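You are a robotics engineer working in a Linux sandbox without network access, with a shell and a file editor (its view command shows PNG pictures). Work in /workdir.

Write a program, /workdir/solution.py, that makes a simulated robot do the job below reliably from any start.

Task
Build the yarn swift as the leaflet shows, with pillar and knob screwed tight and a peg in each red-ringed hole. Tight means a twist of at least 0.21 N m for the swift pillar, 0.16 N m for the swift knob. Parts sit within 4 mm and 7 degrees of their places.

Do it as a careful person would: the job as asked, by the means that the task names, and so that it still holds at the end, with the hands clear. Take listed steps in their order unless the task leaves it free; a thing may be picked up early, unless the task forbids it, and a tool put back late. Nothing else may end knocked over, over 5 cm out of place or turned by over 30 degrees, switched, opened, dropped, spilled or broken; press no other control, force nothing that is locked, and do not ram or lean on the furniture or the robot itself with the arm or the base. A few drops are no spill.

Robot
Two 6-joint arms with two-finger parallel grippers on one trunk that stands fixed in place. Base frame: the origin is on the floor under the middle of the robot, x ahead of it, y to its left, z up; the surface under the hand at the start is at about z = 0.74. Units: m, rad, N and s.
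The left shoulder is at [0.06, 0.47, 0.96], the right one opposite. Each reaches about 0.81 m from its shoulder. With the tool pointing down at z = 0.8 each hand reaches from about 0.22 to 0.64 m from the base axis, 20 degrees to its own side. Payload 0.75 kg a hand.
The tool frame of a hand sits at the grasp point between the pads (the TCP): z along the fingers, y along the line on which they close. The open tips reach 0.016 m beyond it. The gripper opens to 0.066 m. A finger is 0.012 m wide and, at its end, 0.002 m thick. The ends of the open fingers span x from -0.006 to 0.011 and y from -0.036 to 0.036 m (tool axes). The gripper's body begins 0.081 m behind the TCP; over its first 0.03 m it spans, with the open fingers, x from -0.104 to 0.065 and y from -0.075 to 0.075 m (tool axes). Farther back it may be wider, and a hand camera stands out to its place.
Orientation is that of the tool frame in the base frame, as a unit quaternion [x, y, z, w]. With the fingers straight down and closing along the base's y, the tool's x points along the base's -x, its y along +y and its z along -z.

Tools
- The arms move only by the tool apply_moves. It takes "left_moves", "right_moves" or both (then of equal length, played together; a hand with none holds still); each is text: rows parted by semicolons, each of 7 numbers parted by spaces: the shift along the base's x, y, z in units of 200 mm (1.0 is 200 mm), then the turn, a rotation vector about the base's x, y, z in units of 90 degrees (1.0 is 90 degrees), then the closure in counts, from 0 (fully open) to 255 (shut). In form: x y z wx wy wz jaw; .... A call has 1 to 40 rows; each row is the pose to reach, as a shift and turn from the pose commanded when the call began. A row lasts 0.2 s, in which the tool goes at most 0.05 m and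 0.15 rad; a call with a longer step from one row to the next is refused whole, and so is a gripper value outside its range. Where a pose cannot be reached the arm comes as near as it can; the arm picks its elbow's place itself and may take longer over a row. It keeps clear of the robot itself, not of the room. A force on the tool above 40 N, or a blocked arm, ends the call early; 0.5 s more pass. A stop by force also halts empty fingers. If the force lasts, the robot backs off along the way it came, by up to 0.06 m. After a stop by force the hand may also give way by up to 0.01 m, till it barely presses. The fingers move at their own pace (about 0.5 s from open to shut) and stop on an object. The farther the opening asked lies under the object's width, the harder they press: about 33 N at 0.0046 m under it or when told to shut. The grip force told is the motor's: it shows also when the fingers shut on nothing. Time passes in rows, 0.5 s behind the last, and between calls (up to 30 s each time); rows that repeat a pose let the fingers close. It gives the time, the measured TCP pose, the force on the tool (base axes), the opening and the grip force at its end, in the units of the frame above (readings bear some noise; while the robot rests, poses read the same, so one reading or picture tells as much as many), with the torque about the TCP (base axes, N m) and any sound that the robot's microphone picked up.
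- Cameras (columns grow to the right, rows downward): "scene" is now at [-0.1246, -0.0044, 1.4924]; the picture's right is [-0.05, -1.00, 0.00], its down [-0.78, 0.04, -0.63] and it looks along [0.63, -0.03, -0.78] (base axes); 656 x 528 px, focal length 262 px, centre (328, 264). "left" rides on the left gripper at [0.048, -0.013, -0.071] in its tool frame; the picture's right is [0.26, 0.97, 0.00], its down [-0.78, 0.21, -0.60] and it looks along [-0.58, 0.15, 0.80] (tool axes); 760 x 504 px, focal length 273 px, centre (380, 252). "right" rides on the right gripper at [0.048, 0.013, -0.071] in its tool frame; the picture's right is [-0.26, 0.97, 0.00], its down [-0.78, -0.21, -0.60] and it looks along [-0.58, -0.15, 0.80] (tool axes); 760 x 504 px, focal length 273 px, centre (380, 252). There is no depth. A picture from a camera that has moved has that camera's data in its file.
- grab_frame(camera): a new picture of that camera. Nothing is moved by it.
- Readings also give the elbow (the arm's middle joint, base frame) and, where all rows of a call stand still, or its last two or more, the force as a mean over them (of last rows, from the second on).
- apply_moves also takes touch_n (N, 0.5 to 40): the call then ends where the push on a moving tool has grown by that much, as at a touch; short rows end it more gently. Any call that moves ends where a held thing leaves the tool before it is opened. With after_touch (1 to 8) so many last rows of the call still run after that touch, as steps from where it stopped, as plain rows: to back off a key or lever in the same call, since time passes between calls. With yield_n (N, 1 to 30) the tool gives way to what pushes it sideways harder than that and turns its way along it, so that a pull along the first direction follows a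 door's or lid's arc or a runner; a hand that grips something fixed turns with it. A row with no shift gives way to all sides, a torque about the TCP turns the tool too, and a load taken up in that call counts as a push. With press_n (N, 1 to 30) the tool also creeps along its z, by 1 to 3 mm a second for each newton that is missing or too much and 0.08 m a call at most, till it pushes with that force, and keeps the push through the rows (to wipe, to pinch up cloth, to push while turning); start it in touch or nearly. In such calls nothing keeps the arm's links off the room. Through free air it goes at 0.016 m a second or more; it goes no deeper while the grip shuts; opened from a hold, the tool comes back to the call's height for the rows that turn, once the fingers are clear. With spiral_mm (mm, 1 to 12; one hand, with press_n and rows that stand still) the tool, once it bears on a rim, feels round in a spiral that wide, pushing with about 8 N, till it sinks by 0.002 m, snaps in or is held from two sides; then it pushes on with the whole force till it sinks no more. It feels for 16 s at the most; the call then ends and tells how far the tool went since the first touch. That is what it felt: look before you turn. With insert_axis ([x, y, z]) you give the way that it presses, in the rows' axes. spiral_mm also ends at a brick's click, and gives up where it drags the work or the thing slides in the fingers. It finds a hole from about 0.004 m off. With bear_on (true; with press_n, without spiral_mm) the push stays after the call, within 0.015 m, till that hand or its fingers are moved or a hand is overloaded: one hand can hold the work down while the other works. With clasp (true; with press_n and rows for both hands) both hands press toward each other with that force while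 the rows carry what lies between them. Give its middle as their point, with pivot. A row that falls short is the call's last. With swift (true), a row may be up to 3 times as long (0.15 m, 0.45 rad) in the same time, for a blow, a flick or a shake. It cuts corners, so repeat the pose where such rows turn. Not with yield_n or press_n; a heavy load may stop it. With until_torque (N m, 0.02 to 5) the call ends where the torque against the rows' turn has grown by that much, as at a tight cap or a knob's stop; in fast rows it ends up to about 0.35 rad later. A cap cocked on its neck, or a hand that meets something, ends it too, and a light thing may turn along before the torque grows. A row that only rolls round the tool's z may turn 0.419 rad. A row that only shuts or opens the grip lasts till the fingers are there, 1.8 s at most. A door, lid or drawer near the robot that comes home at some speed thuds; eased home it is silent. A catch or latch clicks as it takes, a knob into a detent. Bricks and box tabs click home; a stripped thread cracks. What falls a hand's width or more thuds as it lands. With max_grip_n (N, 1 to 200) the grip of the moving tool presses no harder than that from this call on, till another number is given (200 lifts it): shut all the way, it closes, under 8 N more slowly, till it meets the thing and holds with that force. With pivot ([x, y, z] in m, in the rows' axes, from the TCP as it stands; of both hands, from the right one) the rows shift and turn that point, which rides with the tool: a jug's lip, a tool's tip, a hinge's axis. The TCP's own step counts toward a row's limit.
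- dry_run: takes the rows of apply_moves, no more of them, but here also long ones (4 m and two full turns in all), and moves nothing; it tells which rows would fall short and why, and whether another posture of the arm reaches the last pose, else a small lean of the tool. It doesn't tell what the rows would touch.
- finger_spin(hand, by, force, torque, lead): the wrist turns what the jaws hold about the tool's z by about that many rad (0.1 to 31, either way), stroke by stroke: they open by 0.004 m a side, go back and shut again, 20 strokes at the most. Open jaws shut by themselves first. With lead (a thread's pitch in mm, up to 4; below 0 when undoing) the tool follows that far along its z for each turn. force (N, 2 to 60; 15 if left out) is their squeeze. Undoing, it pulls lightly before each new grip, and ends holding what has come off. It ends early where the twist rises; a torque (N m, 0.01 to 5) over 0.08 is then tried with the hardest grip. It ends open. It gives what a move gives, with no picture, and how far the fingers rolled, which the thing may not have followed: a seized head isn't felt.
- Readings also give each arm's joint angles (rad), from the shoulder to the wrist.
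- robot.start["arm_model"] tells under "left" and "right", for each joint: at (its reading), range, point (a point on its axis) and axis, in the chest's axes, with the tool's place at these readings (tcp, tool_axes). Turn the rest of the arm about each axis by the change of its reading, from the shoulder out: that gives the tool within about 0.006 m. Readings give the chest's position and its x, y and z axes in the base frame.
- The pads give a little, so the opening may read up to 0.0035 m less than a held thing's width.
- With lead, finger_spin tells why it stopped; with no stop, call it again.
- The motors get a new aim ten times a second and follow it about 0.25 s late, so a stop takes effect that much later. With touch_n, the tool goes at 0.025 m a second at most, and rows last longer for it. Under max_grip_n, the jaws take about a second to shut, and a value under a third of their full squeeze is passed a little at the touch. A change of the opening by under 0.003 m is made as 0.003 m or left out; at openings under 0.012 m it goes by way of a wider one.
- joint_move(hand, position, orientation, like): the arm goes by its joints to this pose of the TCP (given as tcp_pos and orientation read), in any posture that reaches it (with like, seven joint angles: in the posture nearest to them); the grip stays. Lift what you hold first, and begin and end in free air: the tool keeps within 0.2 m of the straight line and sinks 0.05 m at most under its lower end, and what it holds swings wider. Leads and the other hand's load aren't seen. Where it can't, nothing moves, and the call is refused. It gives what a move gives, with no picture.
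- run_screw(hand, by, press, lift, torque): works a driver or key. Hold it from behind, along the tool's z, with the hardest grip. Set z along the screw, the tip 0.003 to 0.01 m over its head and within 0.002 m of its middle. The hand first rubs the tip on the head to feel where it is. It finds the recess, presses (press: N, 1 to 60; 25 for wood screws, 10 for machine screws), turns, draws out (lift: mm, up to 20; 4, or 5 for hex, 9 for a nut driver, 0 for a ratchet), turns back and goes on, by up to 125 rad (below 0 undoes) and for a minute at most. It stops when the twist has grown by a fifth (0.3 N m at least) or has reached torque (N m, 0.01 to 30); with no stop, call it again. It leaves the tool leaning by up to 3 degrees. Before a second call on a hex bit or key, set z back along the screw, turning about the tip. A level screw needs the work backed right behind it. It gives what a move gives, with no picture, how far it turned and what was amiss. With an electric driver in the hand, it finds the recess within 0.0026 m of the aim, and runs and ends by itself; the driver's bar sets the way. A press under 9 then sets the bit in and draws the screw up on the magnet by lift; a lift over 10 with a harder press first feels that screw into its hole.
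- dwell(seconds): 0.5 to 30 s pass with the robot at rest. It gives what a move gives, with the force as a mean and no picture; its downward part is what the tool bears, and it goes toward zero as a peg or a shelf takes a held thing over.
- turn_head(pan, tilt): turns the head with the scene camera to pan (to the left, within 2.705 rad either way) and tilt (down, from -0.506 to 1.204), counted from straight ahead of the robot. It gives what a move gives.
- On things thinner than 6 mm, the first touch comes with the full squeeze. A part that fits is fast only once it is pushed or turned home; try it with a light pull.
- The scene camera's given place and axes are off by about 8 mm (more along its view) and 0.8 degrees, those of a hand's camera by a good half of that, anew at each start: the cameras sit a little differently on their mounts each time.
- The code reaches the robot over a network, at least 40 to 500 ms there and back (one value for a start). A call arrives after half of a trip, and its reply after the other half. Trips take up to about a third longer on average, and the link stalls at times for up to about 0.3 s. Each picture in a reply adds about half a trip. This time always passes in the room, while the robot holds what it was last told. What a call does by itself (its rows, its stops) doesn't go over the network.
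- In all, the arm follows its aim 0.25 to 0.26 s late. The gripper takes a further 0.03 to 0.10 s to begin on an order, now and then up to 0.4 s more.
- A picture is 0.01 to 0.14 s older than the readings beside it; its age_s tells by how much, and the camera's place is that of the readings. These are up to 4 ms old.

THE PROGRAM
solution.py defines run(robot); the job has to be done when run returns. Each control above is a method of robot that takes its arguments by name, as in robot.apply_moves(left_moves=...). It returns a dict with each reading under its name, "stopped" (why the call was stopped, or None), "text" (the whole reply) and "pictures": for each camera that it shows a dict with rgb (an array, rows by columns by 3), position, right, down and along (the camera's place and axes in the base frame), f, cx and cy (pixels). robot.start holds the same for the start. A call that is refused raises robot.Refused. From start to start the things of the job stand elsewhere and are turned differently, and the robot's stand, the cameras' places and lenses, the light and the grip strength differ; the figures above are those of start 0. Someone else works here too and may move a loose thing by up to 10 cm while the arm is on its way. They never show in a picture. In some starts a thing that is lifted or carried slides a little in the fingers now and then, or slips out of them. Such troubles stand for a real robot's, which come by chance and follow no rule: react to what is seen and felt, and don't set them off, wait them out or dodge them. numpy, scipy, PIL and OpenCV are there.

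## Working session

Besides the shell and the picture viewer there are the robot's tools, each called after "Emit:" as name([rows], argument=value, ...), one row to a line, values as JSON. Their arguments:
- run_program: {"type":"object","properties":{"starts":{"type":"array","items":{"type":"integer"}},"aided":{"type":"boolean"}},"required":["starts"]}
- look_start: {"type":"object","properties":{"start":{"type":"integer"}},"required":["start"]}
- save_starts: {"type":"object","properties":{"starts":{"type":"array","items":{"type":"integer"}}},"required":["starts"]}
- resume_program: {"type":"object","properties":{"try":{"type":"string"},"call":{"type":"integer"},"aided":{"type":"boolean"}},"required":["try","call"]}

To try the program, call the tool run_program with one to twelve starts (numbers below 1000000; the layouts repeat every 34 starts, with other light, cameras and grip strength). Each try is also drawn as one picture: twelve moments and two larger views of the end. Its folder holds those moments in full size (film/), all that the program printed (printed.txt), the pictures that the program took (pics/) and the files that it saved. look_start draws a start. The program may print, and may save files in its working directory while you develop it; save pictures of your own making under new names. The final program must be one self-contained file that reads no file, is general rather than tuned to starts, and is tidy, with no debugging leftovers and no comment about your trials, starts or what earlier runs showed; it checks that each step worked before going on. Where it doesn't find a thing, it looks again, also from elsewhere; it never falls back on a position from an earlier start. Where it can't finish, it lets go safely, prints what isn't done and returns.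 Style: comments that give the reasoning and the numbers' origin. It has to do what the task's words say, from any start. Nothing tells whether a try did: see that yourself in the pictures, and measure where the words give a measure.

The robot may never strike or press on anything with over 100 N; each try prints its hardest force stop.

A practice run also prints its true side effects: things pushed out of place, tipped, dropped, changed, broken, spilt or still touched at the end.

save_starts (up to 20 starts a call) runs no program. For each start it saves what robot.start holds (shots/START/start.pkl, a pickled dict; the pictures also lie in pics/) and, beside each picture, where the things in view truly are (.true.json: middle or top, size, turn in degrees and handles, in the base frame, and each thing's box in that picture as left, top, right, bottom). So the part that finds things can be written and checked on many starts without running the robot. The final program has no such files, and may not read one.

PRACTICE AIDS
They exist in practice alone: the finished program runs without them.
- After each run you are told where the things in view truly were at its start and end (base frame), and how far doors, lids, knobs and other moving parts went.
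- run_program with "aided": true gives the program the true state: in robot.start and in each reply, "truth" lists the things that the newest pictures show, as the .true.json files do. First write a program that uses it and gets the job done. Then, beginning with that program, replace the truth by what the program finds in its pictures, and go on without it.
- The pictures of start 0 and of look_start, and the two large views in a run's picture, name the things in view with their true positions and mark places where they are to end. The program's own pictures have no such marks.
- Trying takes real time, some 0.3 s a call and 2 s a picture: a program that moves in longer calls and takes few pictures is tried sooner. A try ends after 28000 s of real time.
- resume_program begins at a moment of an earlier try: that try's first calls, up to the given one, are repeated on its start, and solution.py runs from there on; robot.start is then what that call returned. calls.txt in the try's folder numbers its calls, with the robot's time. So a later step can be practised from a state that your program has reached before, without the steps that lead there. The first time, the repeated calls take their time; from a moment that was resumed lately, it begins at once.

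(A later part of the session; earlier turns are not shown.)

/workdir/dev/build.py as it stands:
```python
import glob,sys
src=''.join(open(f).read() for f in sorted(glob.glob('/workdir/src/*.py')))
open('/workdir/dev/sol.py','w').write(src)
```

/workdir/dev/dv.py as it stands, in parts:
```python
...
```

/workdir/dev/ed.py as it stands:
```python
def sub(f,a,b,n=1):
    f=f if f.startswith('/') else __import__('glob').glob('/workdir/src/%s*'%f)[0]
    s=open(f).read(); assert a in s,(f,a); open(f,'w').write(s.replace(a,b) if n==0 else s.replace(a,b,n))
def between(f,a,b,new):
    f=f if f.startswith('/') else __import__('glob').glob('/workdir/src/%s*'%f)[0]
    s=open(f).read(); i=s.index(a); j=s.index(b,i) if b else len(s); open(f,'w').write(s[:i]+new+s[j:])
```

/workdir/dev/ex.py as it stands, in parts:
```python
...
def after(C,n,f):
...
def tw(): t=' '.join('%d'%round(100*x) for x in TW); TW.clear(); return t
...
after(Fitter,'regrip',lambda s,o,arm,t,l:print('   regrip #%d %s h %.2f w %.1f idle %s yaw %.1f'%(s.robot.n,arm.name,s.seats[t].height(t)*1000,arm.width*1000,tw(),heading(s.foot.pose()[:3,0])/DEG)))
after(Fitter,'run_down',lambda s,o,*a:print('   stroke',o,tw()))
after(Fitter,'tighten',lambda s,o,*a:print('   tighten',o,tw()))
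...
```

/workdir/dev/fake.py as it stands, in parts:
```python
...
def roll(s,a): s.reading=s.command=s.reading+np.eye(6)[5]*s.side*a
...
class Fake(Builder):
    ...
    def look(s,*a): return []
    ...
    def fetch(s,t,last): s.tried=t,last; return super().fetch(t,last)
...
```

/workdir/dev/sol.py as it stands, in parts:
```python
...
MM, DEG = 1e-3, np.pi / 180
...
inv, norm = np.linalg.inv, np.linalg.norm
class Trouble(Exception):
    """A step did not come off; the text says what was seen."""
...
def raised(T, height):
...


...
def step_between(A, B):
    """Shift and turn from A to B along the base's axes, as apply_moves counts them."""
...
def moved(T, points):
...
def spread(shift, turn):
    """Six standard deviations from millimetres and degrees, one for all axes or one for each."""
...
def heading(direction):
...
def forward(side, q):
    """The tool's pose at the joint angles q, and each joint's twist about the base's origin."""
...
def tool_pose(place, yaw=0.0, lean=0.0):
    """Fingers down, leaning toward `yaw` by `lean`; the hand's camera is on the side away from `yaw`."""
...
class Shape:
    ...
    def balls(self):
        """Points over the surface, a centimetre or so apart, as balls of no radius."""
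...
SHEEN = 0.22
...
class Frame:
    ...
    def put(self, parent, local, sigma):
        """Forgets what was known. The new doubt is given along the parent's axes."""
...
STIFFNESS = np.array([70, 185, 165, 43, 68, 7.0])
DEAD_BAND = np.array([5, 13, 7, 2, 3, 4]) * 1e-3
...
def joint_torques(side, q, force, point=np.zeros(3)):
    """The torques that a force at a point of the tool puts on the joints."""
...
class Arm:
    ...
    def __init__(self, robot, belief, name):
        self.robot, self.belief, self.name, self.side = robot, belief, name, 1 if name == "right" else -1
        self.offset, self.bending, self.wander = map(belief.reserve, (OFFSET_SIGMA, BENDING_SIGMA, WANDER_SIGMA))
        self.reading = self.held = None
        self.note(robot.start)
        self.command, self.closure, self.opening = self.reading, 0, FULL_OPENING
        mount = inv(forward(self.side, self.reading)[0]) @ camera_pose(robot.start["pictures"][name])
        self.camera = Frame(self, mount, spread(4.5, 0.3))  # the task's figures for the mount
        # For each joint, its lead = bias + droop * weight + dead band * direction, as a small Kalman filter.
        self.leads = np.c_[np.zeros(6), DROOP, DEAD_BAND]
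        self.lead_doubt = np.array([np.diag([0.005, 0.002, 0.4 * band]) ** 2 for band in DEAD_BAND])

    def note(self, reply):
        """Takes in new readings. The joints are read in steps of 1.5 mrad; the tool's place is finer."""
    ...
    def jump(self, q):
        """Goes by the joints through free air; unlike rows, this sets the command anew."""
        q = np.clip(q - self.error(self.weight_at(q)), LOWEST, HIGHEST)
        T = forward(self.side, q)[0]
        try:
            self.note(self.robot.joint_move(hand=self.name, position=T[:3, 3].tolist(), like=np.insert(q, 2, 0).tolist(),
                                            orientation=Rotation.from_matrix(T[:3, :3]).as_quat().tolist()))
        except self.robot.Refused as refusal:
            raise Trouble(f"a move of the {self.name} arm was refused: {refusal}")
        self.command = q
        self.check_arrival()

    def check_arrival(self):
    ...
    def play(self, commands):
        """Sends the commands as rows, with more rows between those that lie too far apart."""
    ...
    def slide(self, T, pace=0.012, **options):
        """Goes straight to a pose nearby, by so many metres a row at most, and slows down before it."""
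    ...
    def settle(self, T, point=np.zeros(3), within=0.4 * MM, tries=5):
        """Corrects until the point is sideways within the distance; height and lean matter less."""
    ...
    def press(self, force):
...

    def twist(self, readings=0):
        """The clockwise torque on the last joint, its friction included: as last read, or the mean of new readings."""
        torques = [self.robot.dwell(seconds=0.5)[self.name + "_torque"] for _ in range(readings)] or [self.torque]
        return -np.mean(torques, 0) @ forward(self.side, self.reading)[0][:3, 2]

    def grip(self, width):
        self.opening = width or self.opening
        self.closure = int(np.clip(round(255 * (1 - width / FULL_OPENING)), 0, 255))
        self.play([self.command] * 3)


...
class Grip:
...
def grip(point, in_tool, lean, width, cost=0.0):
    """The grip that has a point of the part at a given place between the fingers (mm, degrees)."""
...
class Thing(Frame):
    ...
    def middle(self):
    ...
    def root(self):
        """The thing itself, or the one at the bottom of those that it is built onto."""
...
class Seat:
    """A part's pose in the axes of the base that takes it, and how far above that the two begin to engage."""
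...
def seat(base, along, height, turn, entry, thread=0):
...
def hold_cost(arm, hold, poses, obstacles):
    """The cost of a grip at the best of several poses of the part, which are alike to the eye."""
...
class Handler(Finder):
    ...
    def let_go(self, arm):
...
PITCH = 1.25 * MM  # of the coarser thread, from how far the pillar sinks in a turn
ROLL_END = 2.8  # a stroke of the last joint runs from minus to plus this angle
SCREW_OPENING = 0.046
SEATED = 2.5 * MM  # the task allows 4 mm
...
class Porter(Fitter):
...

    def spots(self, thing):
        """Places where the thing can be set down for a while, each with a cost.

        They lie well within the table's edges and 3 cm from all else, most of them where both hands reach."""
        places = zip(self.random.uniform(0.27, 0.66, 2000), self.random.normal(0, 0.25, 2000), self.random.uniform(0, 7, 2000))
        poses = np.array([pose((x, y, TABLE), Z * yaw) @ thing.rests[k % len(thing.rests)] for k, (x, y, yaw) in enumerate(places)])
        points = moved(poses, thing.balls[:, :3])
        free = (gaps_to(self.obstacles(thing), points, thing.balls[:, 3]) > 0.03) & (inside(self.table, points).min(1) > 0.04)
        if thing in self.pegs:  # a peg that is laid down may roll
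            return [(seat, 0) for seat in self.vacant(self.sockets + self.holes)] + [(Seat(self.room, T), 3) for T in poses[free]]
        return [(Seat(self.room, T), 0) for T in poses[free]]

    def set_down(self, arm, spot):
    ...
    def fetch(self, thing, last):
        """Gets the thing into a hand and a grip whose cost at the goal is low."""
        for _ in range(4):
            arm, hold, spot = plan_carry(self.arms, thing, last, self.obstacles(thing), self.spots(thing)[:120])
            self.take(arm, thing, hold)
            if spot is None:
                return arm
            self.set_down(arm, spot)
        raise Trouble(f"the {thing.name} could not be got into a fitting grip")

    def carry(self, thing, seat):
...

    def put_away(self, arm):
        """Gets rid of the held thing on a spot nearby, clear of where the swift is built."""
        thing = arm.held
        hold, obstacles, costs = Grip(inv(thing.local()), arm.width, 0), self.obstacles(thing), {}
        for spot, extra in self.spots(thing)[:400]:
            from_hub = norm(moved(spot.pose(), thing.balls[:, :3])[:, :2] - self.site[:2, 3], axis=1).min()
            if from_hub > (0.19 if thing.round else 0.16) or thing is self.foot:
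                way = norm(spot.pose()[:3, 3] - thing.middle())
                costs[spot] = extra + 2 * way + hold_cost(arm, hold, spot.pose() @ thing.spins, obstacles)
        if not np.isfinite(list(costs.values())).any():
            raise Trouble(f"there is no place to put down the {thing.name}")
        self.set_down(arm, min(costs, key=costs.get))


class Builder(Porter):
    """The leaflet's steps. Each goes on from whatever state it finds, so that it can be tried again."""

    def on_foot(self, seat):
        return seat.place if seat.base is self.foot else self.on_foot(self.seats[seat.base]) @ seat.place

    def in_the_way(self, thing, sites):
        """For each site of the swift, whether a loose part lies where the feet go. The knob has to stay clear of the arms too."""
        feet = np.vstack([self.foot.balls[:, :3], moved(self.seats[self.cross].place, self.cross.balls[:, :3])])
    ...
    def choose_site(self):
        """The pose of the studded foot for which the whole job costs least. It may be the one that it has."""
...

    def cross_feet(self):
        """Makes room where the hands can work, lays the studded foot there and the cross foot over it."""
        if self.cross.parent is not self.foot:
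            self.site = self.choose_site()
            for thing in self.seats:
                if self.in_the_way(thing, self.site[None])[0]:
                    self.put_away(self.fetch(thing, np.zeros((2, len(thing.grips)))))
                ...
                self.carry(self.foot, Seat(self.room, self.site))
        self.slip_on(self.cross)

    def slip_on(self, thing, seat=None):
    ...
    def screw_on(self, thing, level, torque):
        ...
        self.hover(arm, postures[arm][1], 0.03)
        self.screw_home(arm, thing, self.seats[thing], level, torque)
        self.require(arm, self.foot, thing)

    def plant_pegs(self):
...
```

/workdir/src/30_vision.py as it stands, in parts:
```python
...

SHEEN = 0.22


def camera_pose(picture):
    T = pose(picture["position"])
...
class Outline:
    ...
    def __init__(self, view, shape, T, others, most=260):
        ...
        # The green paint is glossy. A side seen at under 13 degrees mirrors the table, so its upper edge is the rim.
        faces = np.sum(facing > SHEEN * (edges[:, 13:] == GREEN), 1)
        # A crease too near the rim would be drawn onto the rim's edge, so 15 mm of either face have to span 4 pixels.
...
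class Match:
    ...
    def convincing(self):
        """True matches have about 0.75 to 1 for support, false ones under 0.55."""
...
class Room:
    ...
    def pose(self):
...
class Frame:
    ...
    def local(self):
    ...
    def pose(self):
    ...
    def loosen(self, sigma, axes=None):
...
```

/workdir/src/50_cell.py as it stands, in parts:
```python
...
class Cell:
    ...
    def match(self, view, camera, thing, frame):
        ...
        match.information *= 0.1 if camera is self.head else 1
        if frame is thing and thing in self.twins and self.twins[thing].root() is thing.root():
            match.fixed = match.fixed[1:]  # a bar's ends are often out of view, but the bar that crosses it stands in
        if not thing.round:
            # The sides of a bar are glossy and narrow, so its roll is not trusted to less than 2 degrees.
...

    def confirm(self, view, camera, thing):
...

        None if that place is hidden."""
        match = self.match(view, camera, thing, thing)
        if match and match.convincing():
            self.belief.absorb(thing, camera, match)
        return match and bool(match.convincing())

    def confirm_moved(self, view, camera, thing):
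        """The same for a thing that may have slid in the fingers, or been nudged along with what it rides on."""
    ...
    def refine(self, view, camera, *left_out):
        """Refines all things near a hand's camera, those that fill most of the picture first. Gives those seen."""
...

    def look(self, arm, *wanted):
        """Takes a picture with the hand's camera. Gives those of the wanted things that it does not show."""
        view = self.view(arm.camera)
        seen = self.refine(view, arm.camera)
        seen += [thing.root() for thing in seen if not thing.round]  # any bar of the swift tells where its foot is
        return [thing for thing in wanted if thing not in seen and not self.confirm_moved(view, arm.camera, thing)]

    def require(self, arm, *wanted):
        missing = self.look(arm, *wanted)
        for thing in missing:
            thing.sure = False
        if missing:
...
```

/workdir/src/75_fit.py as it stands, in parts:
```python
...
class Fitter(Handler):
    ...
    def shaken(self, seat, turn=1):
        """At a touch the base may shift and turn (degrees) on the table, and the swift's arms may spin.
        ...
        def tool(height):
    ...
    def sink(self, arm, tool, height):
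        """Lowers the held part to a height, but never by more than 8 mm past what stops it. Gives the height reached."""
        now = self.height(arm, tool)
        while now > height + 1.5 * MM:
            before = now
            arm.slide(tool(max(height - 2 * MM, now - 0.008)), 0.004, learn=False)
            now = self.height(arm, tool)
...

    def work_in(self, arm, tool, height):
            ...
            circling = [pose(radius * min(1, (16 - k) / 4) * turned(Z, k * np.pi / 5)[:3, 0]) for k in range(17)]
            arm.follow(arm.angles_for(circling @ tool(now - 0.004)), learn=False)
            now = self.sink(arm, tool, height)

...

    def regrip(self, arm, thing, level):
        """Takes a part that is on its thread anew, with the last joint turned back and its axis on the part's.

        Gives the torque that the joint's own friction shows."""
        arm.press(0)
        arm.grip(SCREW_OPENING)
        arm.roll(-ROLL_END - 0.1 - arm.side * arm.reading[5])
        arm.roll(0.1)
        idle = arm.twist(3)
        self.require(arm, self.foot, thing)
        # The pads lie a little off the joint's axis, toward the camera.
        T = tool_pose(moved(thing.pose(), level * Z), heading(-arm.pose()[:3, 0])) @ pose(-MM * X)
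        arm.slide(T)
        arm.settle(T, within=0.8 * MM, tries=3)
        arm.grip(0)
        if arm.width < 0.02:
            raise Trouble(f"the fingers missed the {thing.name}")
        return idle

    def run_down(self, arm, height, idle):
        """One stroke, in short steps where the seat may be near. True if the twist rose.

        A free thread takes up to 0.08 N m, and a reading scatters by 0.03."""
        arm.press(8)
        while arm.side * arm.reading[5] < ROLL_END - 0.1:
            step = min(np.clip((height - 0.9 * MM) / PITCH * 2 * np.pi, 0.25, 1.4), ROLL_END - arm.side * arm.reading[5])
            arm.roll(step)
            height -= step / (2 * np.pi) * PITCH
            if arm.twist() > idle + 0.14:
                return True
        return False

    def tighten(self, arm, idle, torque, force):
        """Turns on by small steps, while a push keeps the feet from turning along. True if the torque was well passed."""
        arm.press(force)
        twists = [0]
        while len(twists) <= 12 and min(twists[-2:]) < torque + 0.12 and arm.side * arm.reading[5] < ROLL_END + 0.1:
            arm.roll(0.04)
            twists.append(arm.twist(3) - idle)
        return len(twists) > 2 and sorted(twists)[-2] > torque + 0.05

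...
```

```bash
cd /workdir/dev; export OMP_NUM_THREADS=1; python3 - <<'EOF'
from ed import *
sub('30','SHEEN = 0.22\n\n\n','')
sub('30','facing > SHEEN *','facing > 0.22 *')
sub('50','''        if frame is thing and thing in self.twins and self.twins[thing].root() is thing.root():
            match.fixed = match.fixed[1:]  # a bar's ends are often out of view, but the bar that crosses it stands in
''','''        if frame is thing and thing in self.twins and thing.root() is self.cross.parent:
            match.fixed = match.fixed[1:]  # a bar's ends are often out of view, but the bars that cross it stand in
''')
sub('50','''        match = self.match(view, camera, thing, thing)
        if match and match.convincing():
''','''        match = self.match(view, camera, thing, thing)
        if match and match.support > 0.8 and match.surprise > 5:
            thing.loosen(spread(2, 2))  # so clear a picture counts for more than the belief
            match = self.match(view, camera, thing, thing)
        if match and match.convincing():
''')
between('50','    def look(self','        for thing in missing:','''    def look(self, arm, *wanted):
        """Takes a picture with the hand's camera, and notes for the wanted things whether it shows them."""
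        view = self.view(arm.camera)
        seen = self.refine(view, arm.camera)
        seen += [thing.root() for thing in seen if not thing.round]  # any bar of the swift tells where its foot is
        for thing in wanted:
            thing.sure = thing in seen or bool(self.confirm_moved(view, arm.camera, thing))

    def require(self, arm, *wanted):
        self.look(arm, *wanted)
''')
between('50','        for thing in missing:',None,'''        for thing in wanted:
            if not thing.sure:
                raise Trouble(f"the {arm.name} camera does not show the {thing.name} where it should be")


''')
# arm
sub('40','''        except self.robot.Refused as refusal:
            raise Trouble(f"a move of the {self.name} arm was refused: {refusal}")
''','''        except self.robot.Refused as refusal:
            if q[4] * self.reading[4] < 0:  # rows cannot be relied on to flip the wrist
                raise Trouble(f"a move of the {self.name} arm was refused: {refusal}")
            self.play([q] * 3)
''')
between('40','    def twist(self','    def grip(','''    def twist(self):
        """The clockwise torque on the last joint, its friction included."""
        return -self.torque @ forward(self.side, self.reading)[0][:3, 2]

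    def give(self):
        """How far the tool has to be told past a touch for each newton that it is to press down."""
        return np.sum(joint_torques(self.side, self.reading, Z) ** 2 / STIFFNESS)

''')
sub('40','''        self.lead_doubt = np.array([np.diag([0.005, 0.002, 0.4 * band]) ** 2 for band in DEAD_BAND])
''','''        self.lead_doubt = np.array([np.diag([0.005, 0.002, 0.4 * band]) ** 2 for band in DEAD_BAND])
        self.idle_twists = [0.06] * 3  # what the last joint reads (N m) when it turns an empty hand
''')
# fitting
sub('75','''        """Lowers the held part to a height, but never by more than 8 mm past what stops it. Gives the height reached."""
        now = self.height(arm, tool)
''','''        """Lowers the held part to a height, but pushes on what stops it with only 4 N or so. Gives the height reached."""
        now, step = self.height(arm, tool), np.clip(4 * arm.give(), 0.005, 0.009)
''')
sub('75','now - 0.008)','now - step)')
sub('75','tool(now - 0.004)','tool(now - np.clip(2 * arm.give(), 0.0025, 0.005))')
between('75','    def regrip(',None,'''    def regrip(self, arm, thing, level):
        """Takes a part that is on its thread anew, with the last joint turned back and its axis on the part's."""
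        arm.press(0)
        arm.grip(SCREW_OPENING)
        arm.roll(-ROLL_END - 0.1 - arm.side * arm.reading[5])
        arm.roll(0.1)
        arm.idle_twists.append(arm.twist())
        self.require(arm, self.foot, thing)
        # The pads lie a little off the joint's axis, toward the camera.
        T = tool_pose(moved(thing.pose(), level * Z), heading(-arm.pose()[:3, 0])) @ pose(-MM * X)
        arm.slide(T)
        arm.settle(T, within=0.8 * MM, tries=3)
        arm.grip(0)
        if arm.width < 0.02:
            raise Trouble(f"the fingers missed the {thing.name}")

    def turn_on(self, arm, angle):
        """Turns the gripped part, and gives the twist that it takes. A reading scatters by 0.03 N m."""
        arm.roll(angle)
        return arm.twist() - np.mean(arm.idle_twists)

    def run_down(self, arm, height):
        """One stroke, in short steps where the seat may be near. Gives the twist if it rose; a free thread takes 0.04 N m."""
        while (room := ROLL_END - arm.side * arm.reading[5]) > 0.1:
            step = min(np.clip((height - 0.9 * MM) / PITCH * 2 * np.pi, 0.25, 1.4), room)
            height -= step / (2 * np.pi) * PITCH
            if (twist := self.turn_on(arm, step)) > 0.14:
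                return twist
        return None

    def tighten(self, arm, twist, torque):
        """Turns on till two readings are well past the torque. A seated part takes about 1 N m more for each rad."""
        twists = [0, twist]
        while len(twists) < 9 and sorted(twists)[-2] < torque + 0.09 and arm.side * arm.reading[5] < ROLL_END:
            twists.append(self.turn_on(arm, np.clip(torque + 0.15 - twists[-1], 0.06, 0.22)))
        return sorted(twists)[-2] > torque + 0.06

    def screw_home(self, arm, thing, seat, level, torque):
        """Screws a part down stroke by stroke, holding it at a level above its lower end, till it is tight."""
        for _ in range(12):
            self.regrip(arm, thing, level)
            height = seat.height(thing)
            arm.press(8)  # this keeps the feet from turning along
            twist = self.run_down(arm, height)
            tight = twist and height < SEATED and self.tighten(arm, twist, torque)
            self.shaken(seat, 10 if twist else 3)
            thing.put(seat.base, raised(seat.place, max(0, height - MM)), spread((0.4, 0.4, 1), (0.5, 0.5, 0.1)))
            if tight:
                arm.press(0)
                self.let_go(arm)
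                return self.look(arm, self.foot, thing)
        raise Trouble(f"the {thing.name} does not get tight")


''')
sub('80','''        self.screw_home(arm, thing, self.seats[thing], level, torque)
        self.require(arm, self.foot, thing)
''','''        self.screw_home(arm, thing, self.seats[thing], level, torque)
''')
between('80','    def cross_feet(','        self.slip_on(self.cross)','''    def off_site(self):
        return self.site is None or norm(step_between(self.site, self.foot.pose()) / spread(15, 6)) > 1

    def cross_feet(self):
        """Makes room where the hands can work, lays the studded foot there and the cross foot over it."""
        if self.cross.parent is not self.foot:
            if self.off_site():
                self.site = self.choose_site()
            for thing in self.seats:
                if self.in_the_way(thing, self.site[None])[0]:
                    self.put_away(self.fetch(thing, np.zeros((2, len(thing.grips)))))
            if self.off_site():
                self.carry(self.foot, Seat(self.room, self.site))
''')
sub('80','def spots(self, thing):','def spots(self, thing, rests):')
sub('80','thing.rests[k % len(thing.rests)]','rests[k % len(rests)]')
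sub('80','self.spots(thing)[:120]','self.spots(thing, thing.rests)[:120]')
between('80','    def put_away(','class Builder','''    def put_away(self, arm):
        """Gets rid of the held thing on a spot nearby, clear of where the swift is built.

        If it has slid so far in the fingers that it cannot be set down squarely, it is lowered as it is held."""
        thing = arm.held
        hold, obstacles = Grip(inv(thing.local()), arm.width, 0), self.obstacles(thing)
        lowest = min(moved(thing.pose(), thing.balls[:, :3])[:, 2].min(), arm.pose()[2, 3] - 0.016)
        as_held = pose(-np.r_[thing.pose()[:2, 3], lowest]) @ thing.pose()
        for rests in (thing.rests, [as_held]):
            costs = {}
            for spot, extra in self.spots(thing, rests)[:400]:
                from_hub = norm(moved(spot.pose(), thing.balls[:, :3])[:, :2] - self.site[:2, 3], axis=1).min()
                if from_hub > (0.19 if thing.round else 0.16) or thing is self.foot:
                    way = norm(spot.pose()[:3, 3] - thing.middle())
                    costs[spot] = extra + 2 * way + hold_cost(arm, hold, spot.pose() @ thing.spins, obstacles)
            if np.isfinite(list(costs.values())).any():
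                return self.set_down(arm, min(costs, key=costs.get))
        raise Trouble(f"there is no place to put down the {thing.name}")


''')
sub('/workdir/dev/ex.py',"after(Fitter,'run_down',lambda s,o,*a:print('   stroke',o,tw()))","after(Fitter,'run_down',lambda s,o,*a:print('   stroke',o and round(o,2),tw()))")
EOF
python3 build.py; cat fall.sh; cat fake.py
```

```text
cd /workdir; python3 dev/build.py; cd dev; export OMP_NUM_THREADS=1
L=${@:-$(seq 0 33)}; echo $L | xargs -n1 -P2 python3 fake.py > f0.txt 2>&1; sort -n f0.txt > f1.txt
python3 - <<'P'
from dv import *
bad=[l.split()[0] for l in open('f1.txt') if '**' in l]; print('bad',bad)
if bad: sheet([cv2.imread('fk/%s.png'%n) for n in bad],4)
P
"""planning only: ideal arms, no pictures"""
from dv import *
import os,sol,json,glob,hook
LAY=pickle.load(open('/workdir/dev/layouts.pkl','rb'))
def jump(s,q): s.reading=s.command=np.clip(q,LOWEST,HIGHEST)
def follow(s,path,push=None,learn=True):
    q=np.array(path[-1]); 
    if not np.isfinite(s.strain(q)) and ((q<LOWEST)|(q>HIGHEST)).any(): s.cell.notes.append('LIMIT%s'%np.flatnonzero((q<LOWEST)|(q>HIGHEST)))
    jump(s,q)
def grip_(s,w): s.opening=w or s.opening; s.width=w or s.cell.want; s.closure=255*(w==0)
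def roll(s,a): s.reading=s.command=s.reading+np.eye(6)[5]*s.side*a
Arm.jump,Arm.follow,Arm.grip,Arm.roll=jump,follow,grip_,roll
Arm.twist=lambda s,n=0:0.; Arm.note0=Arm.note
class Fake(Builder):
    def take_stock(s): s.park(*s.arms)
    def look(s,*a): return []
    def find(s,t): pass
    tried=None
    def fetch(s,t,last): s.tried=t,last; return super().fetch(t,last)
    def clasp(s,arm,t,hold):
        s.want=hold.width; s.notes.append('%s%s%+d'%(arm.name[0].upper(),hook.SHORT(t),999 if hold.width>.045 else round(np.arctan2(hold.tool[0,2],-hold.tool[2,2])/DEG)))
        c=hold_cost(arm,hold,t.pose()@t.approaches,s.obstacles(t))
        if c>2.2: s.notes[-1]+='(%.1f)'%c
        T=super().clasp(arm,t,hold); sl=abs(arm.pose()[2,1])
        if sl>.1: s.notes[-1]+='~%d'%(np.arcsin(sl)/DEG)
        return T
    def line_up(s,arm,seat):
        t=arm.held; c=hold_cost(arm,Grip(inv(t.local()),arm.width,0),seat.pose()@t.spins,s.obstacles(t))
        if c>2.2: s.notes[-1]+='[%.1f]'%c
        return super().line_up(arm,seat)
    def run_down(s,*a): return True
    def tighten(s,*a): return True
    def free_hands(s): raise SystemError('trouble')
def setup(n):
    st=pickle.load(open('/workdir/shots/%d/start.pkl'%n,'rb'))
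    class R: start=st; Refused=KeyError
    c=Fake(R); c.notes=[]; c.table,poses=LAY[n]
    for a in c.arms: a.cell=c
    for t in c.things:
        if t.name in poses:
            T=poses[t.name]; rest=max(t.rests,key=lambda r:r[2,2]*T[2,2]+r[2,0]*T[2,0]); F=T@inv(rest)
            t.put(c.room,pose([F[0,3],F[1,3],TABLE],Z*heading(F[:3,0]))@rest,ON_TABLE+1e-4); t.found=t.sure=True
    for f in glob.glob('/workdir/shots/%d/pics/*.true.json'%n):
        tr=json.load(open(f)); tr=tr if isinstance(tr,list) else tr.get('things',[])
        hook.from_truth(c,[x for x in tr if x['name'] not in('yarn peg','leaflet')])
    for t in c.things:
        if not t.known() and t is not c.leaflet:
            sp=[T for T in (x.place for x,_ in c.spots(t)) if (T[1,3]>0)==t.round and T[0,3]<.6 and T[2,2]<.5+(t is not c.pillar)]; t.put(c.room,sp[0],ON_TABLE+1e-4); t.found=t.sure=True; c.notes.append('?'+hook.SHORT(t))
    return c
def plot(c,txt):
    S=330; im=np.full((250,460,3),235,np.uint8); P=lambda p:np.round(np.c_[(.68-p[...,1].ravel())*S,(.9-p[...,0].ravel())*S]).astype(np.int32)
    cv2.line(im,tuple(P(np.array([c.table[0],.8]))[0]),tuple(P(np.array([c.table[0],-.8]))[0]),(0,140,255))
    for a in c.arms:
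        for r,col in((.595,(0,0,200)),(.72,(200,150,150))): cv2.circle(im,tuple(P(shoulder(a.side))[0]),int(r*S),col,1,cv2.LINE_AA)
    for t in c.things:
        if t.known():
            for k,p in zip(t.shape.corners,t.shape.paints): cv2.fillConvexPoly(im,cv2.convexHull(P(moved(t.pose(),k))),[(60,110,30),(130,200,230),(30,40,110),(0,190,220),(255,160,160),(60,140,220)][p],cv2.LINE_AA)
    cv2.putText(im,txt,(3,245),0,.42,(0,0,0),1,cv2.LINE_AA); return im
def go(n):
    c=setup(n); t0=time.time(); f0=c.foot.pose()
    try:
        for name,step in c.steps(): c.take_stock(); step()
    except Trouble as e:
        c.notes.append('** '+str(e).replace('no hand can take the ','').replace(' where it has to go',''))
        if c.tried: t,last=c.tried; c.notes.append('first %s last %s'%(np.round(c.costs_at(t,t.pose()).min(1),1),np.round(last.min(1),1)))
    os.makedirs('fk',exist_ok=True); cv2.imwrite('fk/%d.png'%n,plot(c,str(n)+' '+' '.join(c.notes[-2:])))
    f=c.foot.pose(); print(n,'%.0fs'%(time.time()-t0),'hub',np.round(f0[:2,3],2),'->',np.round(f[:2,3],2),' '.join(c.notes),flush=True); return c
if __name__=='__main__':
    for n in map(int,sys.argv[1:]): go(n)
```

```bash
cd /workdir/dev; python3 - <<'EOF'
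from ed import *
sub('/workdir/dev/fake.py','c.spots(t))','c.spots(t,t.rests))')
sub('/workdir/dev/fake.py',"    def look(s,*a): return []","    def look(s,arm,*w):\n        for t in w: t.sure=True")
EOF
time bash fall.sh; cut -c1-260 f1.txt
```

```text
bad ['3', '16', '25']
0 23s hub [ 0.49 -0.09] -> [ 0.48 -0.1 ] Rfoot+0 Rcross+0 Lpillar+90 Lpillar+55 Lring+35 Rlower-25(2.7)~9 Rupper+0 Lknob+35 Lp3+40 Rp3+25 Lp1+40 Rp1+25 Lp2+25 Lp4+25
1 26s hub [0.5  0.06] -> [ 0.38 -0.  ] Rpillar-90 Lfoot+0 Rcross+0 Rpillar+90 Rpillar+55 Lring+0 Rlower+0 Rupper+0 Lknob+0 Lp4+40 Lp1+25 Lp3+25 Lp2+10
2 25s hub [ 0.42 -0.22] -> [ 0.42 -0.22] Rcross+0 Lpillar-115(3.6)~14 Lpillar+55 Rpillar+42 Rring+20 Rlower+0 Rupper+0 Lknob+0 Rknob+20 Rp2+10 Rp3+10 Rp4+25 Lp1+40
3 13s hub [ 0.57 -0.14] -> [ 0.47 -0.09] Rknob+0 Rfoot+0~9 Rcross+0 Lpillar-42 ** bearing ring first [inf inf] last [1.5 0.6]
4 23s hub [0.42 0.01] -> [ 0.36 -0.01] Lfoot+0 Rcross+0 Lpillar-115 Lpillar+55 Lring+0 Rlower+0 Rupper+0 Lknob+0 Lp1+40 Lp2+25 Lp4+25 Lp3+10
5 20s hub [ 0.39 -0.01] -> [ 0.36 -0.01] Rfoot+0 Rcross+0 Lpillar+55(3.2)~14 Lring+0 Rlower+0 Rupper+0 Lknob+0 Lp4+40 Lp1+25 Lp2+25 Lp3+10
6 18s hub [ 0.48 -0.14] -> [ 0.45 -0.08] Lknob+20 Rfoot+0 Rcross+0 Lpillar+55 Lring+35 Rlower+0 Rupper+0 Lknob+35 Lp3+10 Rp3+25 Lp1+55 Lp2+25 Lp4+25
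7 16s hub [ 0.41 -0.1 ] -> [ 0.41 -0.1 ] Rcross+0 Lpillar+55 Lring+35 Rlower+0 Rupper+0 Lknob+35 Lp1+55 Lp2+55 Lp4+25 Lp3+25
8 17s hub [0.46 0.18] -> [ 0.34 -0.02] Lfoot+0 Rcross+0 Lpillar+55 Lring+0 Llower+40 Rupper+0 Lknob+0 Lp4+40 Lp3+25 Lp2+25 Lp1+10
9 17s hub [0.44 0.08] -> [0.36 0.  ] Rlower+0 Lfoot+0 Rcross+0 Lpillar+55 Lring+0 Rlower+0 Rupper+0 Lknob+0 Lp4+40 Lp3+40 Lp2+25 Lp1+25
10 20s hub [ 0.41 -0.06] -> [ 0.41 -0.06] Rcross+0 Lpillar+55(3.1)~14 Lring+20 Rlower+0 Rupper+0 Lknob+20 Lp1+55 Lp4+40 Lp3+25 Lp2+25
11 17s hub [ 0.46 -0.13] -> [ 0.38 -0.09] Rfoot+0 Rcross+0 Rpillar+55 Lring+35 Rlower+0 Rupper+0 Lknob+20 Lp1+55 Lp4+40 Lp2+25 Lp3+25
12 17s hub [ 0.44 -0.06] -> [ 0.36 -0.03] ?ring Rfoot+0 Rcross+0 Lpillar+55 Lring+0 Rlower+0 Rupper+0 Lknob+20 Lp4+40 Lp1+25 Lp2+25 Lp3+25
13 20s hub [ 0.5  -0.01] -> [ 0.41 -0.06] ?pillar Rknob+0 Rfoot+20 Rcross+0 Lpillar-90 Lpillar+55 Lring+20 Rlower+0 Rupper+0 Rknob+0 Lp4+55 Lp3+40 Lp2+25 Lp1+25
14 18s hub [ 0.42 -0.05] -> [0.37 0.01] ?lower ?upper Lknob+20 Rfoot+0 Rcross+0 Rpillar+55 Lring+0 Rlower-25 Rupper+0 Lknob+20 Lp4+25 Lp3+25 Lp2+25 Lp1+25
15 24s hub [ 0.45 -0.11] -> [ 0.38 -0.04] Lpillar+90 Rfoot+0 Rcross+0 Lpillar+90 Lpillar+55 Lring+35 Rlower+0 Rupper+0 Lknob+20 Lp1+40 Lp2+40 Lp4+25 Lp3+25
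16 10s hub [ 0.62 -0.12] -> [ 0.62 -0.12] Rknob+0 ** studded foot first [inf inf] last [inf 0.5]
17 23s hub [ 0.5  -0.15] -> [ 0.38 -0.15] Rpillar-90 Rfoot+0 Rcross+0 Rpillar+90 Rpillar+55 Rring+20 Rlower+0 Rupper+0 Rknob+35 Lp3+55 Lp2+10 Rp2+25 Lp4+40 Lp1+25
18 21s hub [ 0.56 -0.  ] -> [ 0.38 -0.06] ?pillar ?ring Rlower+0 Lfoot+20(2.3)~9 Rcross+0 Lpillar+90 Lpillar+55 Lring+20 Rlower+0 Rupper+0 Lknob+20 Lp3+55 Lp4+40 Lp1+25 Lp2+25
19 17s hub [ 0.5  -0.14] -> [ 0.45 -0.1 ] Rfoot+0 Rcross+0 Lpillar+55(3.1)~14 Rring+20 Rlower+0 Rupper+0 Lknob+35 Lp2+10 Rp2+25 Lp1+55 Lp4+25 Lp3+25
20 21s hub [0.36 0.14] -> [ 0.37 -0.02] Rknob+0 Lfoot+0 Rcross+0 Lpillar+999 Lpillar+55 Lring+20 Rlower+0 Rupper+0 Rknob+0 Lp4+40 Lp1+25 Lp2+25 Lp3+10
21 17s hub [ 0.49 -0.04] -> [ 0.38 -0.  ] Rlower+0 Rfoot+0 Rcross+0 Lpillar-42 Lring+0 Rlower+0 Rupper+0 Lknob+0 Lp4+40(2.5) Lp3+40 Lp1+25 Lp2+25
22 19s hub [ 0.42 -0.17] -> [ 0.49 -0.12] ?lower ?upper Rupper+20 Rfoot+0 Rcross+20 Rpillar+999(3.0) Rpillar+55 Rring+35 Rlower+0 Rupper+20 Lknob+50 Lp3+25 Rp3+25 Lp1+55 Lp2+55 Lp4+25
23 19s hub [ 0.54 -0.12] -> [ 0.38 -0.  ] Rlower+0 Rfoot+0 Rcross+0 Lpillar+55 Lring+0 Rlower+0 Rupper+0 Lknob+35 Lp1+40 Lp2+25 Lp3+25 Lp4+10
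24 20s hub [ 0.49 -0.16] -> [ 0.39 -0.04] Rlower+0 Rfoot+0 Rcross+0 Lpillar+55 Rring+0 Rlower+0 Rupper+0 Lknob+20 Lp4+40 Lp3+40 Lp2+25 Lp1+25
25 14s hub [0.55 0.1 ] -> [ 0.46 -0.07] Rlower+0 Lfoot+20 Rcross+0 ** pillar first [inf inf] last [0.8 0.4]
26 17s hub [ 0.47 -0.03] -> [ 0.44 -0.05] Lfoot+20 Rcross+0 Lpillar+90 Lpillar+55 Lring+20 Rlower+0 Rupper+0 Lknob+20 Lp4+55 Lp1+40 Lp2+25 Lp3+25
27 17s hub [ 0.42 -0.25] -> [ 0.47 -0.14] ?pillar Rfoot+0 Rcross+0 Lpillar+90 Lpillar+55 Rring+20 Rlower+20(2.3)~9 Rupper+0 Rknob+0 Rp3+40(2.8) Rp4+25 Lp2+40 Lp1+40
28 16s hub [ 0.49 -0.2 ] -> [ 0.35 -0.18] Rfoot+0 Rcross+0 Lpillar-42 Lring+50 Rlower+0 Rupper+0 Rknob+0 Rp3+55 Rp4+40 Lp2+40 Lp1+25
29 19s hub [ 0.49 -0.16] -> [ 0.41 -0.12] Rpillar-90 Rfoot+0 Rcross+0 Rpillar+90 Rpillar+55 Lring+35 Rlower+0 Rupper+0 Lknob+35 Lp3+10 Rp3+25 Lp1+55 Lp4+25 Lp2+25
30 17s hub [ 0.4 -0.1] -> [ 0.4 -0.1] Rcross+0 Lpillar-42 Rring+0 Rlower+0 Rupper+0 Lknob+35 Rp1+55(2.7) Lp4+40 Lp2+40 Lp3+25
31 14s hub [0.5  0.06] -> [ 0.43 -0.04] Rlower+0 Lfoot+20 Rcross+0 Lpillar+55 Lring+20 Rlower+0 Rupper+0 Lknob+20 Lp1+55 Lp2+40 Lp4+25 Lp3+25
32 16s hub [ 0.49 -0.03] -> [ 0.45 -0.11] ?lower Rlower+20 Rfoot+0 Rcross+0 Rpillar-42(2.2) Lring+35 Rlower+0 Rupper+0 Lknob+35(2.2) Rp4+40 Lp1+55 Lp3+40 Lp2+25
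33 15s hub [ 0.46 -0.08] -> [ 0.36 -0.04] Rfoot+0 Rcross+0 Lpillar+55 Lring+20 Rlower+0 Rupper+0 Lknob+20 Lp1+40 Lp4+40 Lp3+25 Lp2+25
real	5m24.594s
user	10m22.708s
sys	0m7.245s
```

Emit:
run_program(starts=[36,40,54,42])

```text
start 36: the program ran to its end; ended at 1034 s after 732 calls; force stops 0; side effects: none; picture: runs/034_start36/film.png
truly, at the start (base frame, m): studded swift foot middle [0.425, -0.216, 0.757], turned -14.0 degrees; cross foot middle [0.451, -0.554, 0.751], turned -5.0 degrees; bearing ring middle [0.522, -0.068, 0.744], turned -150.0 degrees; swift arm middle [0.422, -0.411, 0.749], turned 1.0 degrees; swift arm middle [0.453, -0.486, 0.749], turned 3.0 degrees; yarn peg middle [0.414, 0.1, 0.793], turned -125.0 degrees; yarn peg middle [0.386, 0.059, 0.793], turned -125.0 degrees; yarn peg middle [0.357, 0.018, 0.793], turned -125.0 degrees; yarn peg middle [0.329, -0.024, 0.793], turned -125.0 degrees; swift pillar middle [0.631, 0.207, 0.756], turned 158.0 degrees; swift knob middle [0.353, 0.188, 0.752], turned 122.0 degrees; peg block middle [0.372, 0.038, 0.75], turned -125.0 degrees
truly, at the end (base frame, m): studded swift foot middle [0.407, -0.226, 0.757], turned -17.0 degrees; cross foot middle [0.407, -0.226, 0.751], turned 73.0 degrees; swift arm middle [0.408, -0.225, 0.83], turned 28.0 degrees; swift arm middle [0.408, -0.225, 0.83], turned 117.0 degrees; yarn peg middle [0.356, -0.124, 0.872], turned -107.0 degrees; yarn peg middle [0.307, -0.279, 0.872], turned -137.0 degrees; yarn peg middle [0.459, -0.327, 0.872], turned -167.0 degrees; yarn peg middle [0.509, -0.172, 0.872], turned -44.0 degrees; swift pillar middle [0.407, -0.226, 0.807], turned 140.0 degrees; swift knob middle [0.407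, -0.226, 0.852], turned 67.0 degrees
Trouble: the right camera does not show the peg 2 where it should be.
Trouble: the right camera does not show the peg 2 where it should be.
Trouble: the right camera does not show the peg 2 where it should be.
Trouble: the right camera does not show the peg 1 where it should be.
The yarn swift is built.

start 40: the program ran to its end; ended at 932 s after 717 calls; force stops 0; side effects: none; picture: runs/034_start40/film.png
truly, at the start (base frame, m): studded swift foot middle [0.482, -0.136, 0.757], turned 7.0 degrees; cross foot middle [0.618, -0.458, 0.751], turned 9.0 degrees; bearing ring middle [0.481, 0.394, 0.744], turned -143.0 degrees; swift arm middle [0.575, -0.283, 0.749], turned -3.0 degrees; swift arm middle [0.53, -0.366, 0.749], turned 3.0 degrees; yarn peg middle [0.592, 0.335, 0.793], turned -88.0 degrees; yarn peg middle [0.594, 0.285, 0.793], turned -88.0 degrees; yarn peg middle [0.595, 0.235, 0.793], turned -88.0 degrees; yarn peg middle [0.597, 0.185, 0.793], turned -88.0 degrees; swift pillar middle [0.485, 0.129, 0.756], turned 23.0 degrees; swift knob middle [0.474, 0.033, 0.752], turned -158.0 degrees; peg block middle [0.595, 0.26, 0.75], turned -88.0 degrees
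truly, at the end (base frame, m): studded swift foot middle [0.465, -0.116, 0.757], turned 50.0 degrees; cross foot middle [0.465, -0.116, 0.751], turned 141.0 degrees; swift arm middle [0.465, -0.116, 0.83], turned -82.0 degrees; swift arm middle [0.464, -0.116, 0.83], turned -172.0 degrees; yarn peg middle [0.578, -0.101, 0.872], turned -114.0 degrees; yarn peg middle [0.48, -0.229, 0.872], turned -59.0 degrees; yarn peg middle [0.449, -0.003, 0.872], turned -112.0 degrees; yarn peg middle [0.351, -0.131, 0.872], turned 176.0 degrees; swift pillar middle [0.465, -0.116, 0.807], turned 139.0 degrees; swift knob middle [0.465, -0.116, 0.852], turned -96.0 degrees
Trouble: the right camera does not show the lower arm where it should be.
The yarn swift is built.

start 54: the program ran to its end; ended at 1055 s after 670 calls; force stops 0; side effects: none; picture: runs/034_start54/film.png
truly, at the start (base frame, m): studded swift foot middle [0.361, 0.144, 0.757], turned -113.0 degrees; cross foot middle [0.411, -0.456, 0.751], turned 18.0 degrees; bearing ring middle [0.654, 0.197, 0.744], turned -134.0 degrees; swift arm middle [0.481, -0.191, 0.749], turned 34.0 degrees; swift arm middle [0.479, -0.358, 0.749], turned 3.0 degrees; yarn peg middle [0.525, 0.38, 0.793], turned -90.0 degrees; yarn peg middle [0.525, 0.33, 0.793], turned -90.0 degrees; yarn peg middle [0.524, 0.28, 0.793], turned -90.0 degrees; yarn peg middle [0.524, 0.23, 0.793], turned -90.0 degrees; swift pillar middle [0.582, 0.032, 0.756], turned -121.0 degrees; swift knob middle [0.332, -0.033, 0.752], turned -123.0 degrees; peg block middle [0.524, 0.305, 0.75], turned -90.0 degrees
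truly, at the end (base frame, m): studded swift foot middle [0.356, -0.063, 0.757], turned 56.0 degrees; cross foot middle [0.356, -0.063, 0.751], turned -34.0 degrees; swift arm middle [0.356, -0.064, 0.83], turned 98.0 degrees; swift arm middle [0.356, -0.064, 0.83], turned 8.0 degrees; yarn peg middle [0.525, 0.38, 0.793], turned -90.0 degrees; yarn peg middle [0.525, 0.33, 0.793], turned -90.0 degrees; yarn peg middle [0.524, 0.28, 0.793], turned -90.0 degrees; yarn peg middle [0.524, 0.23, 0.793], turned -90.0 degrees; swift knob middle [0.356, -0.063, 0.852], turned -156.0 degrees; peg block middle [0.524, 0.305, 0.75], turned -90.0 degrees
Trouble: the left camera does not show the peg 4 where it should be.
Trouble: the left camera does not show the peg 4 where it should be.
Trouble: the left camera does not show the peg 4 where it should be.
Trouble: the left camera does not show the peg 4 where it should be.
Trouble: the left camera does not show the peg 4 where it should be.
Trouble: the left camera does not show the peg 4 where it should be.
Trouble: the left camera does not show the peg 4 where it should be.
Trouble: the left camera does not show the peg 4 where it should be.
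Not done: the pegs put in, the arms' angle checked.

start 42: the program ran to its end; ended at 1643 s after 1288 calls; force stops 0; side effects: swift peg2 on the floor; picture: runs/034_start42/film.png
truly, at the start (base frame, m): studded swift foot middle [0.459, 0.177, 0.757], turned -9.0 degrees; cross foot middle [0.436, -0.371, 0.751], turned 11.0 degrees; bearing ring middle [0.275, 0.349, 0.744], turned -126.0 degrees; swift arm middle [0.575, -0.063, 0.749], turned 127.0 degrees; swift arm middle [0.468, -0.243, 0.749], turned 0.0 degrees; yarn peg middle [0.577, 0.4, 0.793], turned -64.0 degrees; yarn peg middle [0.599, 0.355, 0.793], turned -64.0 degrees; yarn peg middle [0.62, 0.31, 0.793], turned -64.0 degrees; yarn peg middle [0.642, 0.265, 0.793], turned -64.0 degrees; swift pillar middle [0.363, 0.341, 0.756], turned -132.0 degrees; swift knob middle [0.436, 0.502, 0.752], turned -117.0 degrees; peg block middle [0.61, 0.333, 0.75], turned -64.0 degrees
truly, at the end (base frame, m): studded swift foot middle [0.362, 0.052, 0.757], turned -42.0 degrees; cross foot middle [0.362, 0.052, 0.751], turned 48.0 degrees; swift arm middle [0.362, 0.052, 0.83], turned 2.0 degrees; swift arm middle [0.361, 0.053, 0.83], turned -88.0 degrees; yarn peg middle [0.476, 0.056, 0.872], turned -46.0 degrees; yarn peg middle [0.357, 0.167, 0.872], turned -63.0 degrees; yarn peg middle [0.365, -0.061, 0.872], turned -135.0 degrees; swift knob middle [0.362, 0.052, 0.852], turned -179.0 degrees; peg block middle [0.607, 0.334, 0.75], turned -64.0 degrees
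Trouble: the left camera does not show the lower arm where it should be.
Trouble: the left arm did not get there: stopped (left hand): the held thing left the tool; the commanded pose is now the measured one.
Trouble: the peg 2 is nowhere to be seen.
Trouble: no hand can take the peg 2 where it has to go.
Trouble: the peg 2 is nowhere to be seen.
Trouble: no hand can take the peg 2 where it has to go.
Trouble: no hand can take the peg 2 where it has to go.
Trouble: the peg 2 is nowhere to be seen.
Trouble: the peg 2 is nowhere to be seen.
Not done: the pegs put in, the arms' angle checked.
```

```bash
cd /workdir; for s in 36 40; do echo "=== $s"; grep -n -B7 "^Trouble" runs/034_start$s/log.txt | cut -c1-230; grep "stroke 0\|tighten" runs/034_start$s/log.txt; done
```

```text
=== 36
184-   look 516 r lower 92/97/74 z1.1 d0.8 | upper 99/98/79 z0.5 d0.1 | foot 99/98/96 z1.1 d0.5 | cross 100/99/99 z0.2 d0.1 | knob 77/56/83 z1.7 d0.9
185-   arms at 43.3
186-== checkpoint 516 t=736
187-Done: the arms set to their angle.
188-   look 518 H leaflet 97/93/85 z0.4 d0.1 | foot 98/96/94 z0.3 d0.4 | block 97/95/98 z0.3 d0.2
189->> clasp #518 t=738 right peg 2 grip(lean 10 at [ 2.  0. 56.])
190-   look 523 r **block 93/41/95 z1.9 d2.4 | **p3 18/13/73 z2.0 d2.4 | **p2 0/17/40 z0.5 d0.7 | **p1 19/15/57 z5.7 d8.0 | **p2 21/17/79 z2.3 d12.7
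191:Trouble: the right camera does not show the peg 2 where it should be.
192->> free_hands #523 t=745 
193-   look 529 H leaflet 97/93/85 z0.4 d0.1 | foot 98/96/94 z0.3 d0.3 | block 96/93/99 z0.2 d0.2
194->> find #529 t=755 peg 2
195-   look 533 l block 99/97/98 z1.7 d1.2 | p1 100/94/87 z1.2 d0.6 | p2 100/97/84 z0.8 d0.4 | p3 100/98/80 z1.0 d0.3 | p4 100/97/73 z0.2 d0.1
196->> clasp #533 t=760 right peg 2 grip(lean 10 at [ 2.  0. 56.])
197-   look 540 r block 93/51/94 z1.8 d2.2 | **p3 9/8/74 z2.1 d1.2 | **p2 14/6/50 z1.5 d1.1 | **p1 0/2/41 z0.1 d0.1 | **p2 22/16/78 z1.8 d9.5
198:Trouble: the right camera does not show the peg 2 where it should be.
199->> free_hands #540 t=770 
200-   look 546 H leaflet 96/92/85 z0.3 d0.1 | foot 98/96/94 z0.2 d0.2 | block 98/97/98 z0.2 d0.1
201->> find #546 t=779 peg 2
202-   look 550 l block 100/99/97 z1.4 d0.9 | p1 100/94/91 z1.1 d0.5 | p2 100/97/84 z0.6 d0.2 | p3 100/98/88 z1.0 d0.3 | p4 100/97/75 z0.3 d0.1
203->> clasp #550 t=783 right peg 2 grip(lean 10 at [ 2.  0. 56.])
204-   look 557 r block 100/89/99 z1.1 d1.3 | p3 77/71/81 z3.3 d1.5 | **p2 26/26/80 z2.4 d0.6 | p1 100/94/99 z1.3 d0.4 | **p2 46/37/92 z0.9 d2.4
205:Trouble: the right camera does not show the peg 2 where it should be.
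--
248-   lined up #657 [-0.6 -0.9 -0.4 -3.7  2.4 -2.2]
249-   sunk #660 -0.7 F [1.3, 0.4, 3.1]
250-   look 661 r lower 77/85/77 z1.7 d0.6 | foot 100/97/100 z0.4 d0.1 | p4 90/84/85 z0.1 d0.5
251-   look 665 r lower 100/99/96 z1.0 d0.3 | p4 96/94/97 z0.7 d0.4 | block 95/82/96 z0.1 d0.1
252-   inserted [('p4', np.float64(0.4))]
253->> clasp #665 t=943 right peg 1 grip(lean 25 at [-1.  0. 57.])
254-   look 669 r block 98/90/99 z1.2 d1.1 | **p1 29/22/73 z4.9 d1.2 | **p1 37/32/87 z1.9 d4.2
255:Trouble: the right camera does not show the peg 1 where it should be.
   stroke 0.39 9 10 9 6 11 9 8 4 12 10 18 45
   tighten True 54
   stroke 0.17 11 8 4 5 6 13 6 6 8 9 5 7 10 10 10 13 6 9 23
   tighten True 31 37 34
=== 40
183->> find #504 t=661 lower arm
184-   look 507 r lower 93/99/93 z1.3 d1.6 | upper 96/95/95 z0.5 d0.1 | foot 99/97/98 z1.3 d0.3 | cross 94/89/95 z0.8 d0.2 | knob 79/68/83 z2.1 d1.0
185->> clasp #507 t=664 right upper arm grip(lean 0 at [113.   0.  22.])
186-   look 510 r upper 98/98/91 z0.9 d1.0 | foot 97/94/99 z1.4 d0.6 | cross 97/99/97 z0.3 d0.2
187-   look 512 r upper 93/96/91 z0.9 d0.4 | foot 97/94/98 z0.7 d0.2 | cross 97/97/97 z0.4 d0.2
188-   shut 29.8 miss [ 0.6  0.6  1.4  1.4  1.1 -2.5]
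189-   look 518 r upper 99/98/91 z0.3 d0.1 | foot 96/93/97 z0.2 d0.1 | cross 98/97/97 z0.3 d0.1
190:Trouble: the right camera does not show the lower arm where it should be.
   stroke 0.16 14 9 9 10 8 12 13 12 8 9 23
   tighten True 38 31 24 37 29 28 33
   stroke 0.14 9 10 6 4 10 10 10 3 10 8 8 14 8 12 7 7 8 21
   tighten True 27 30 33 35
```

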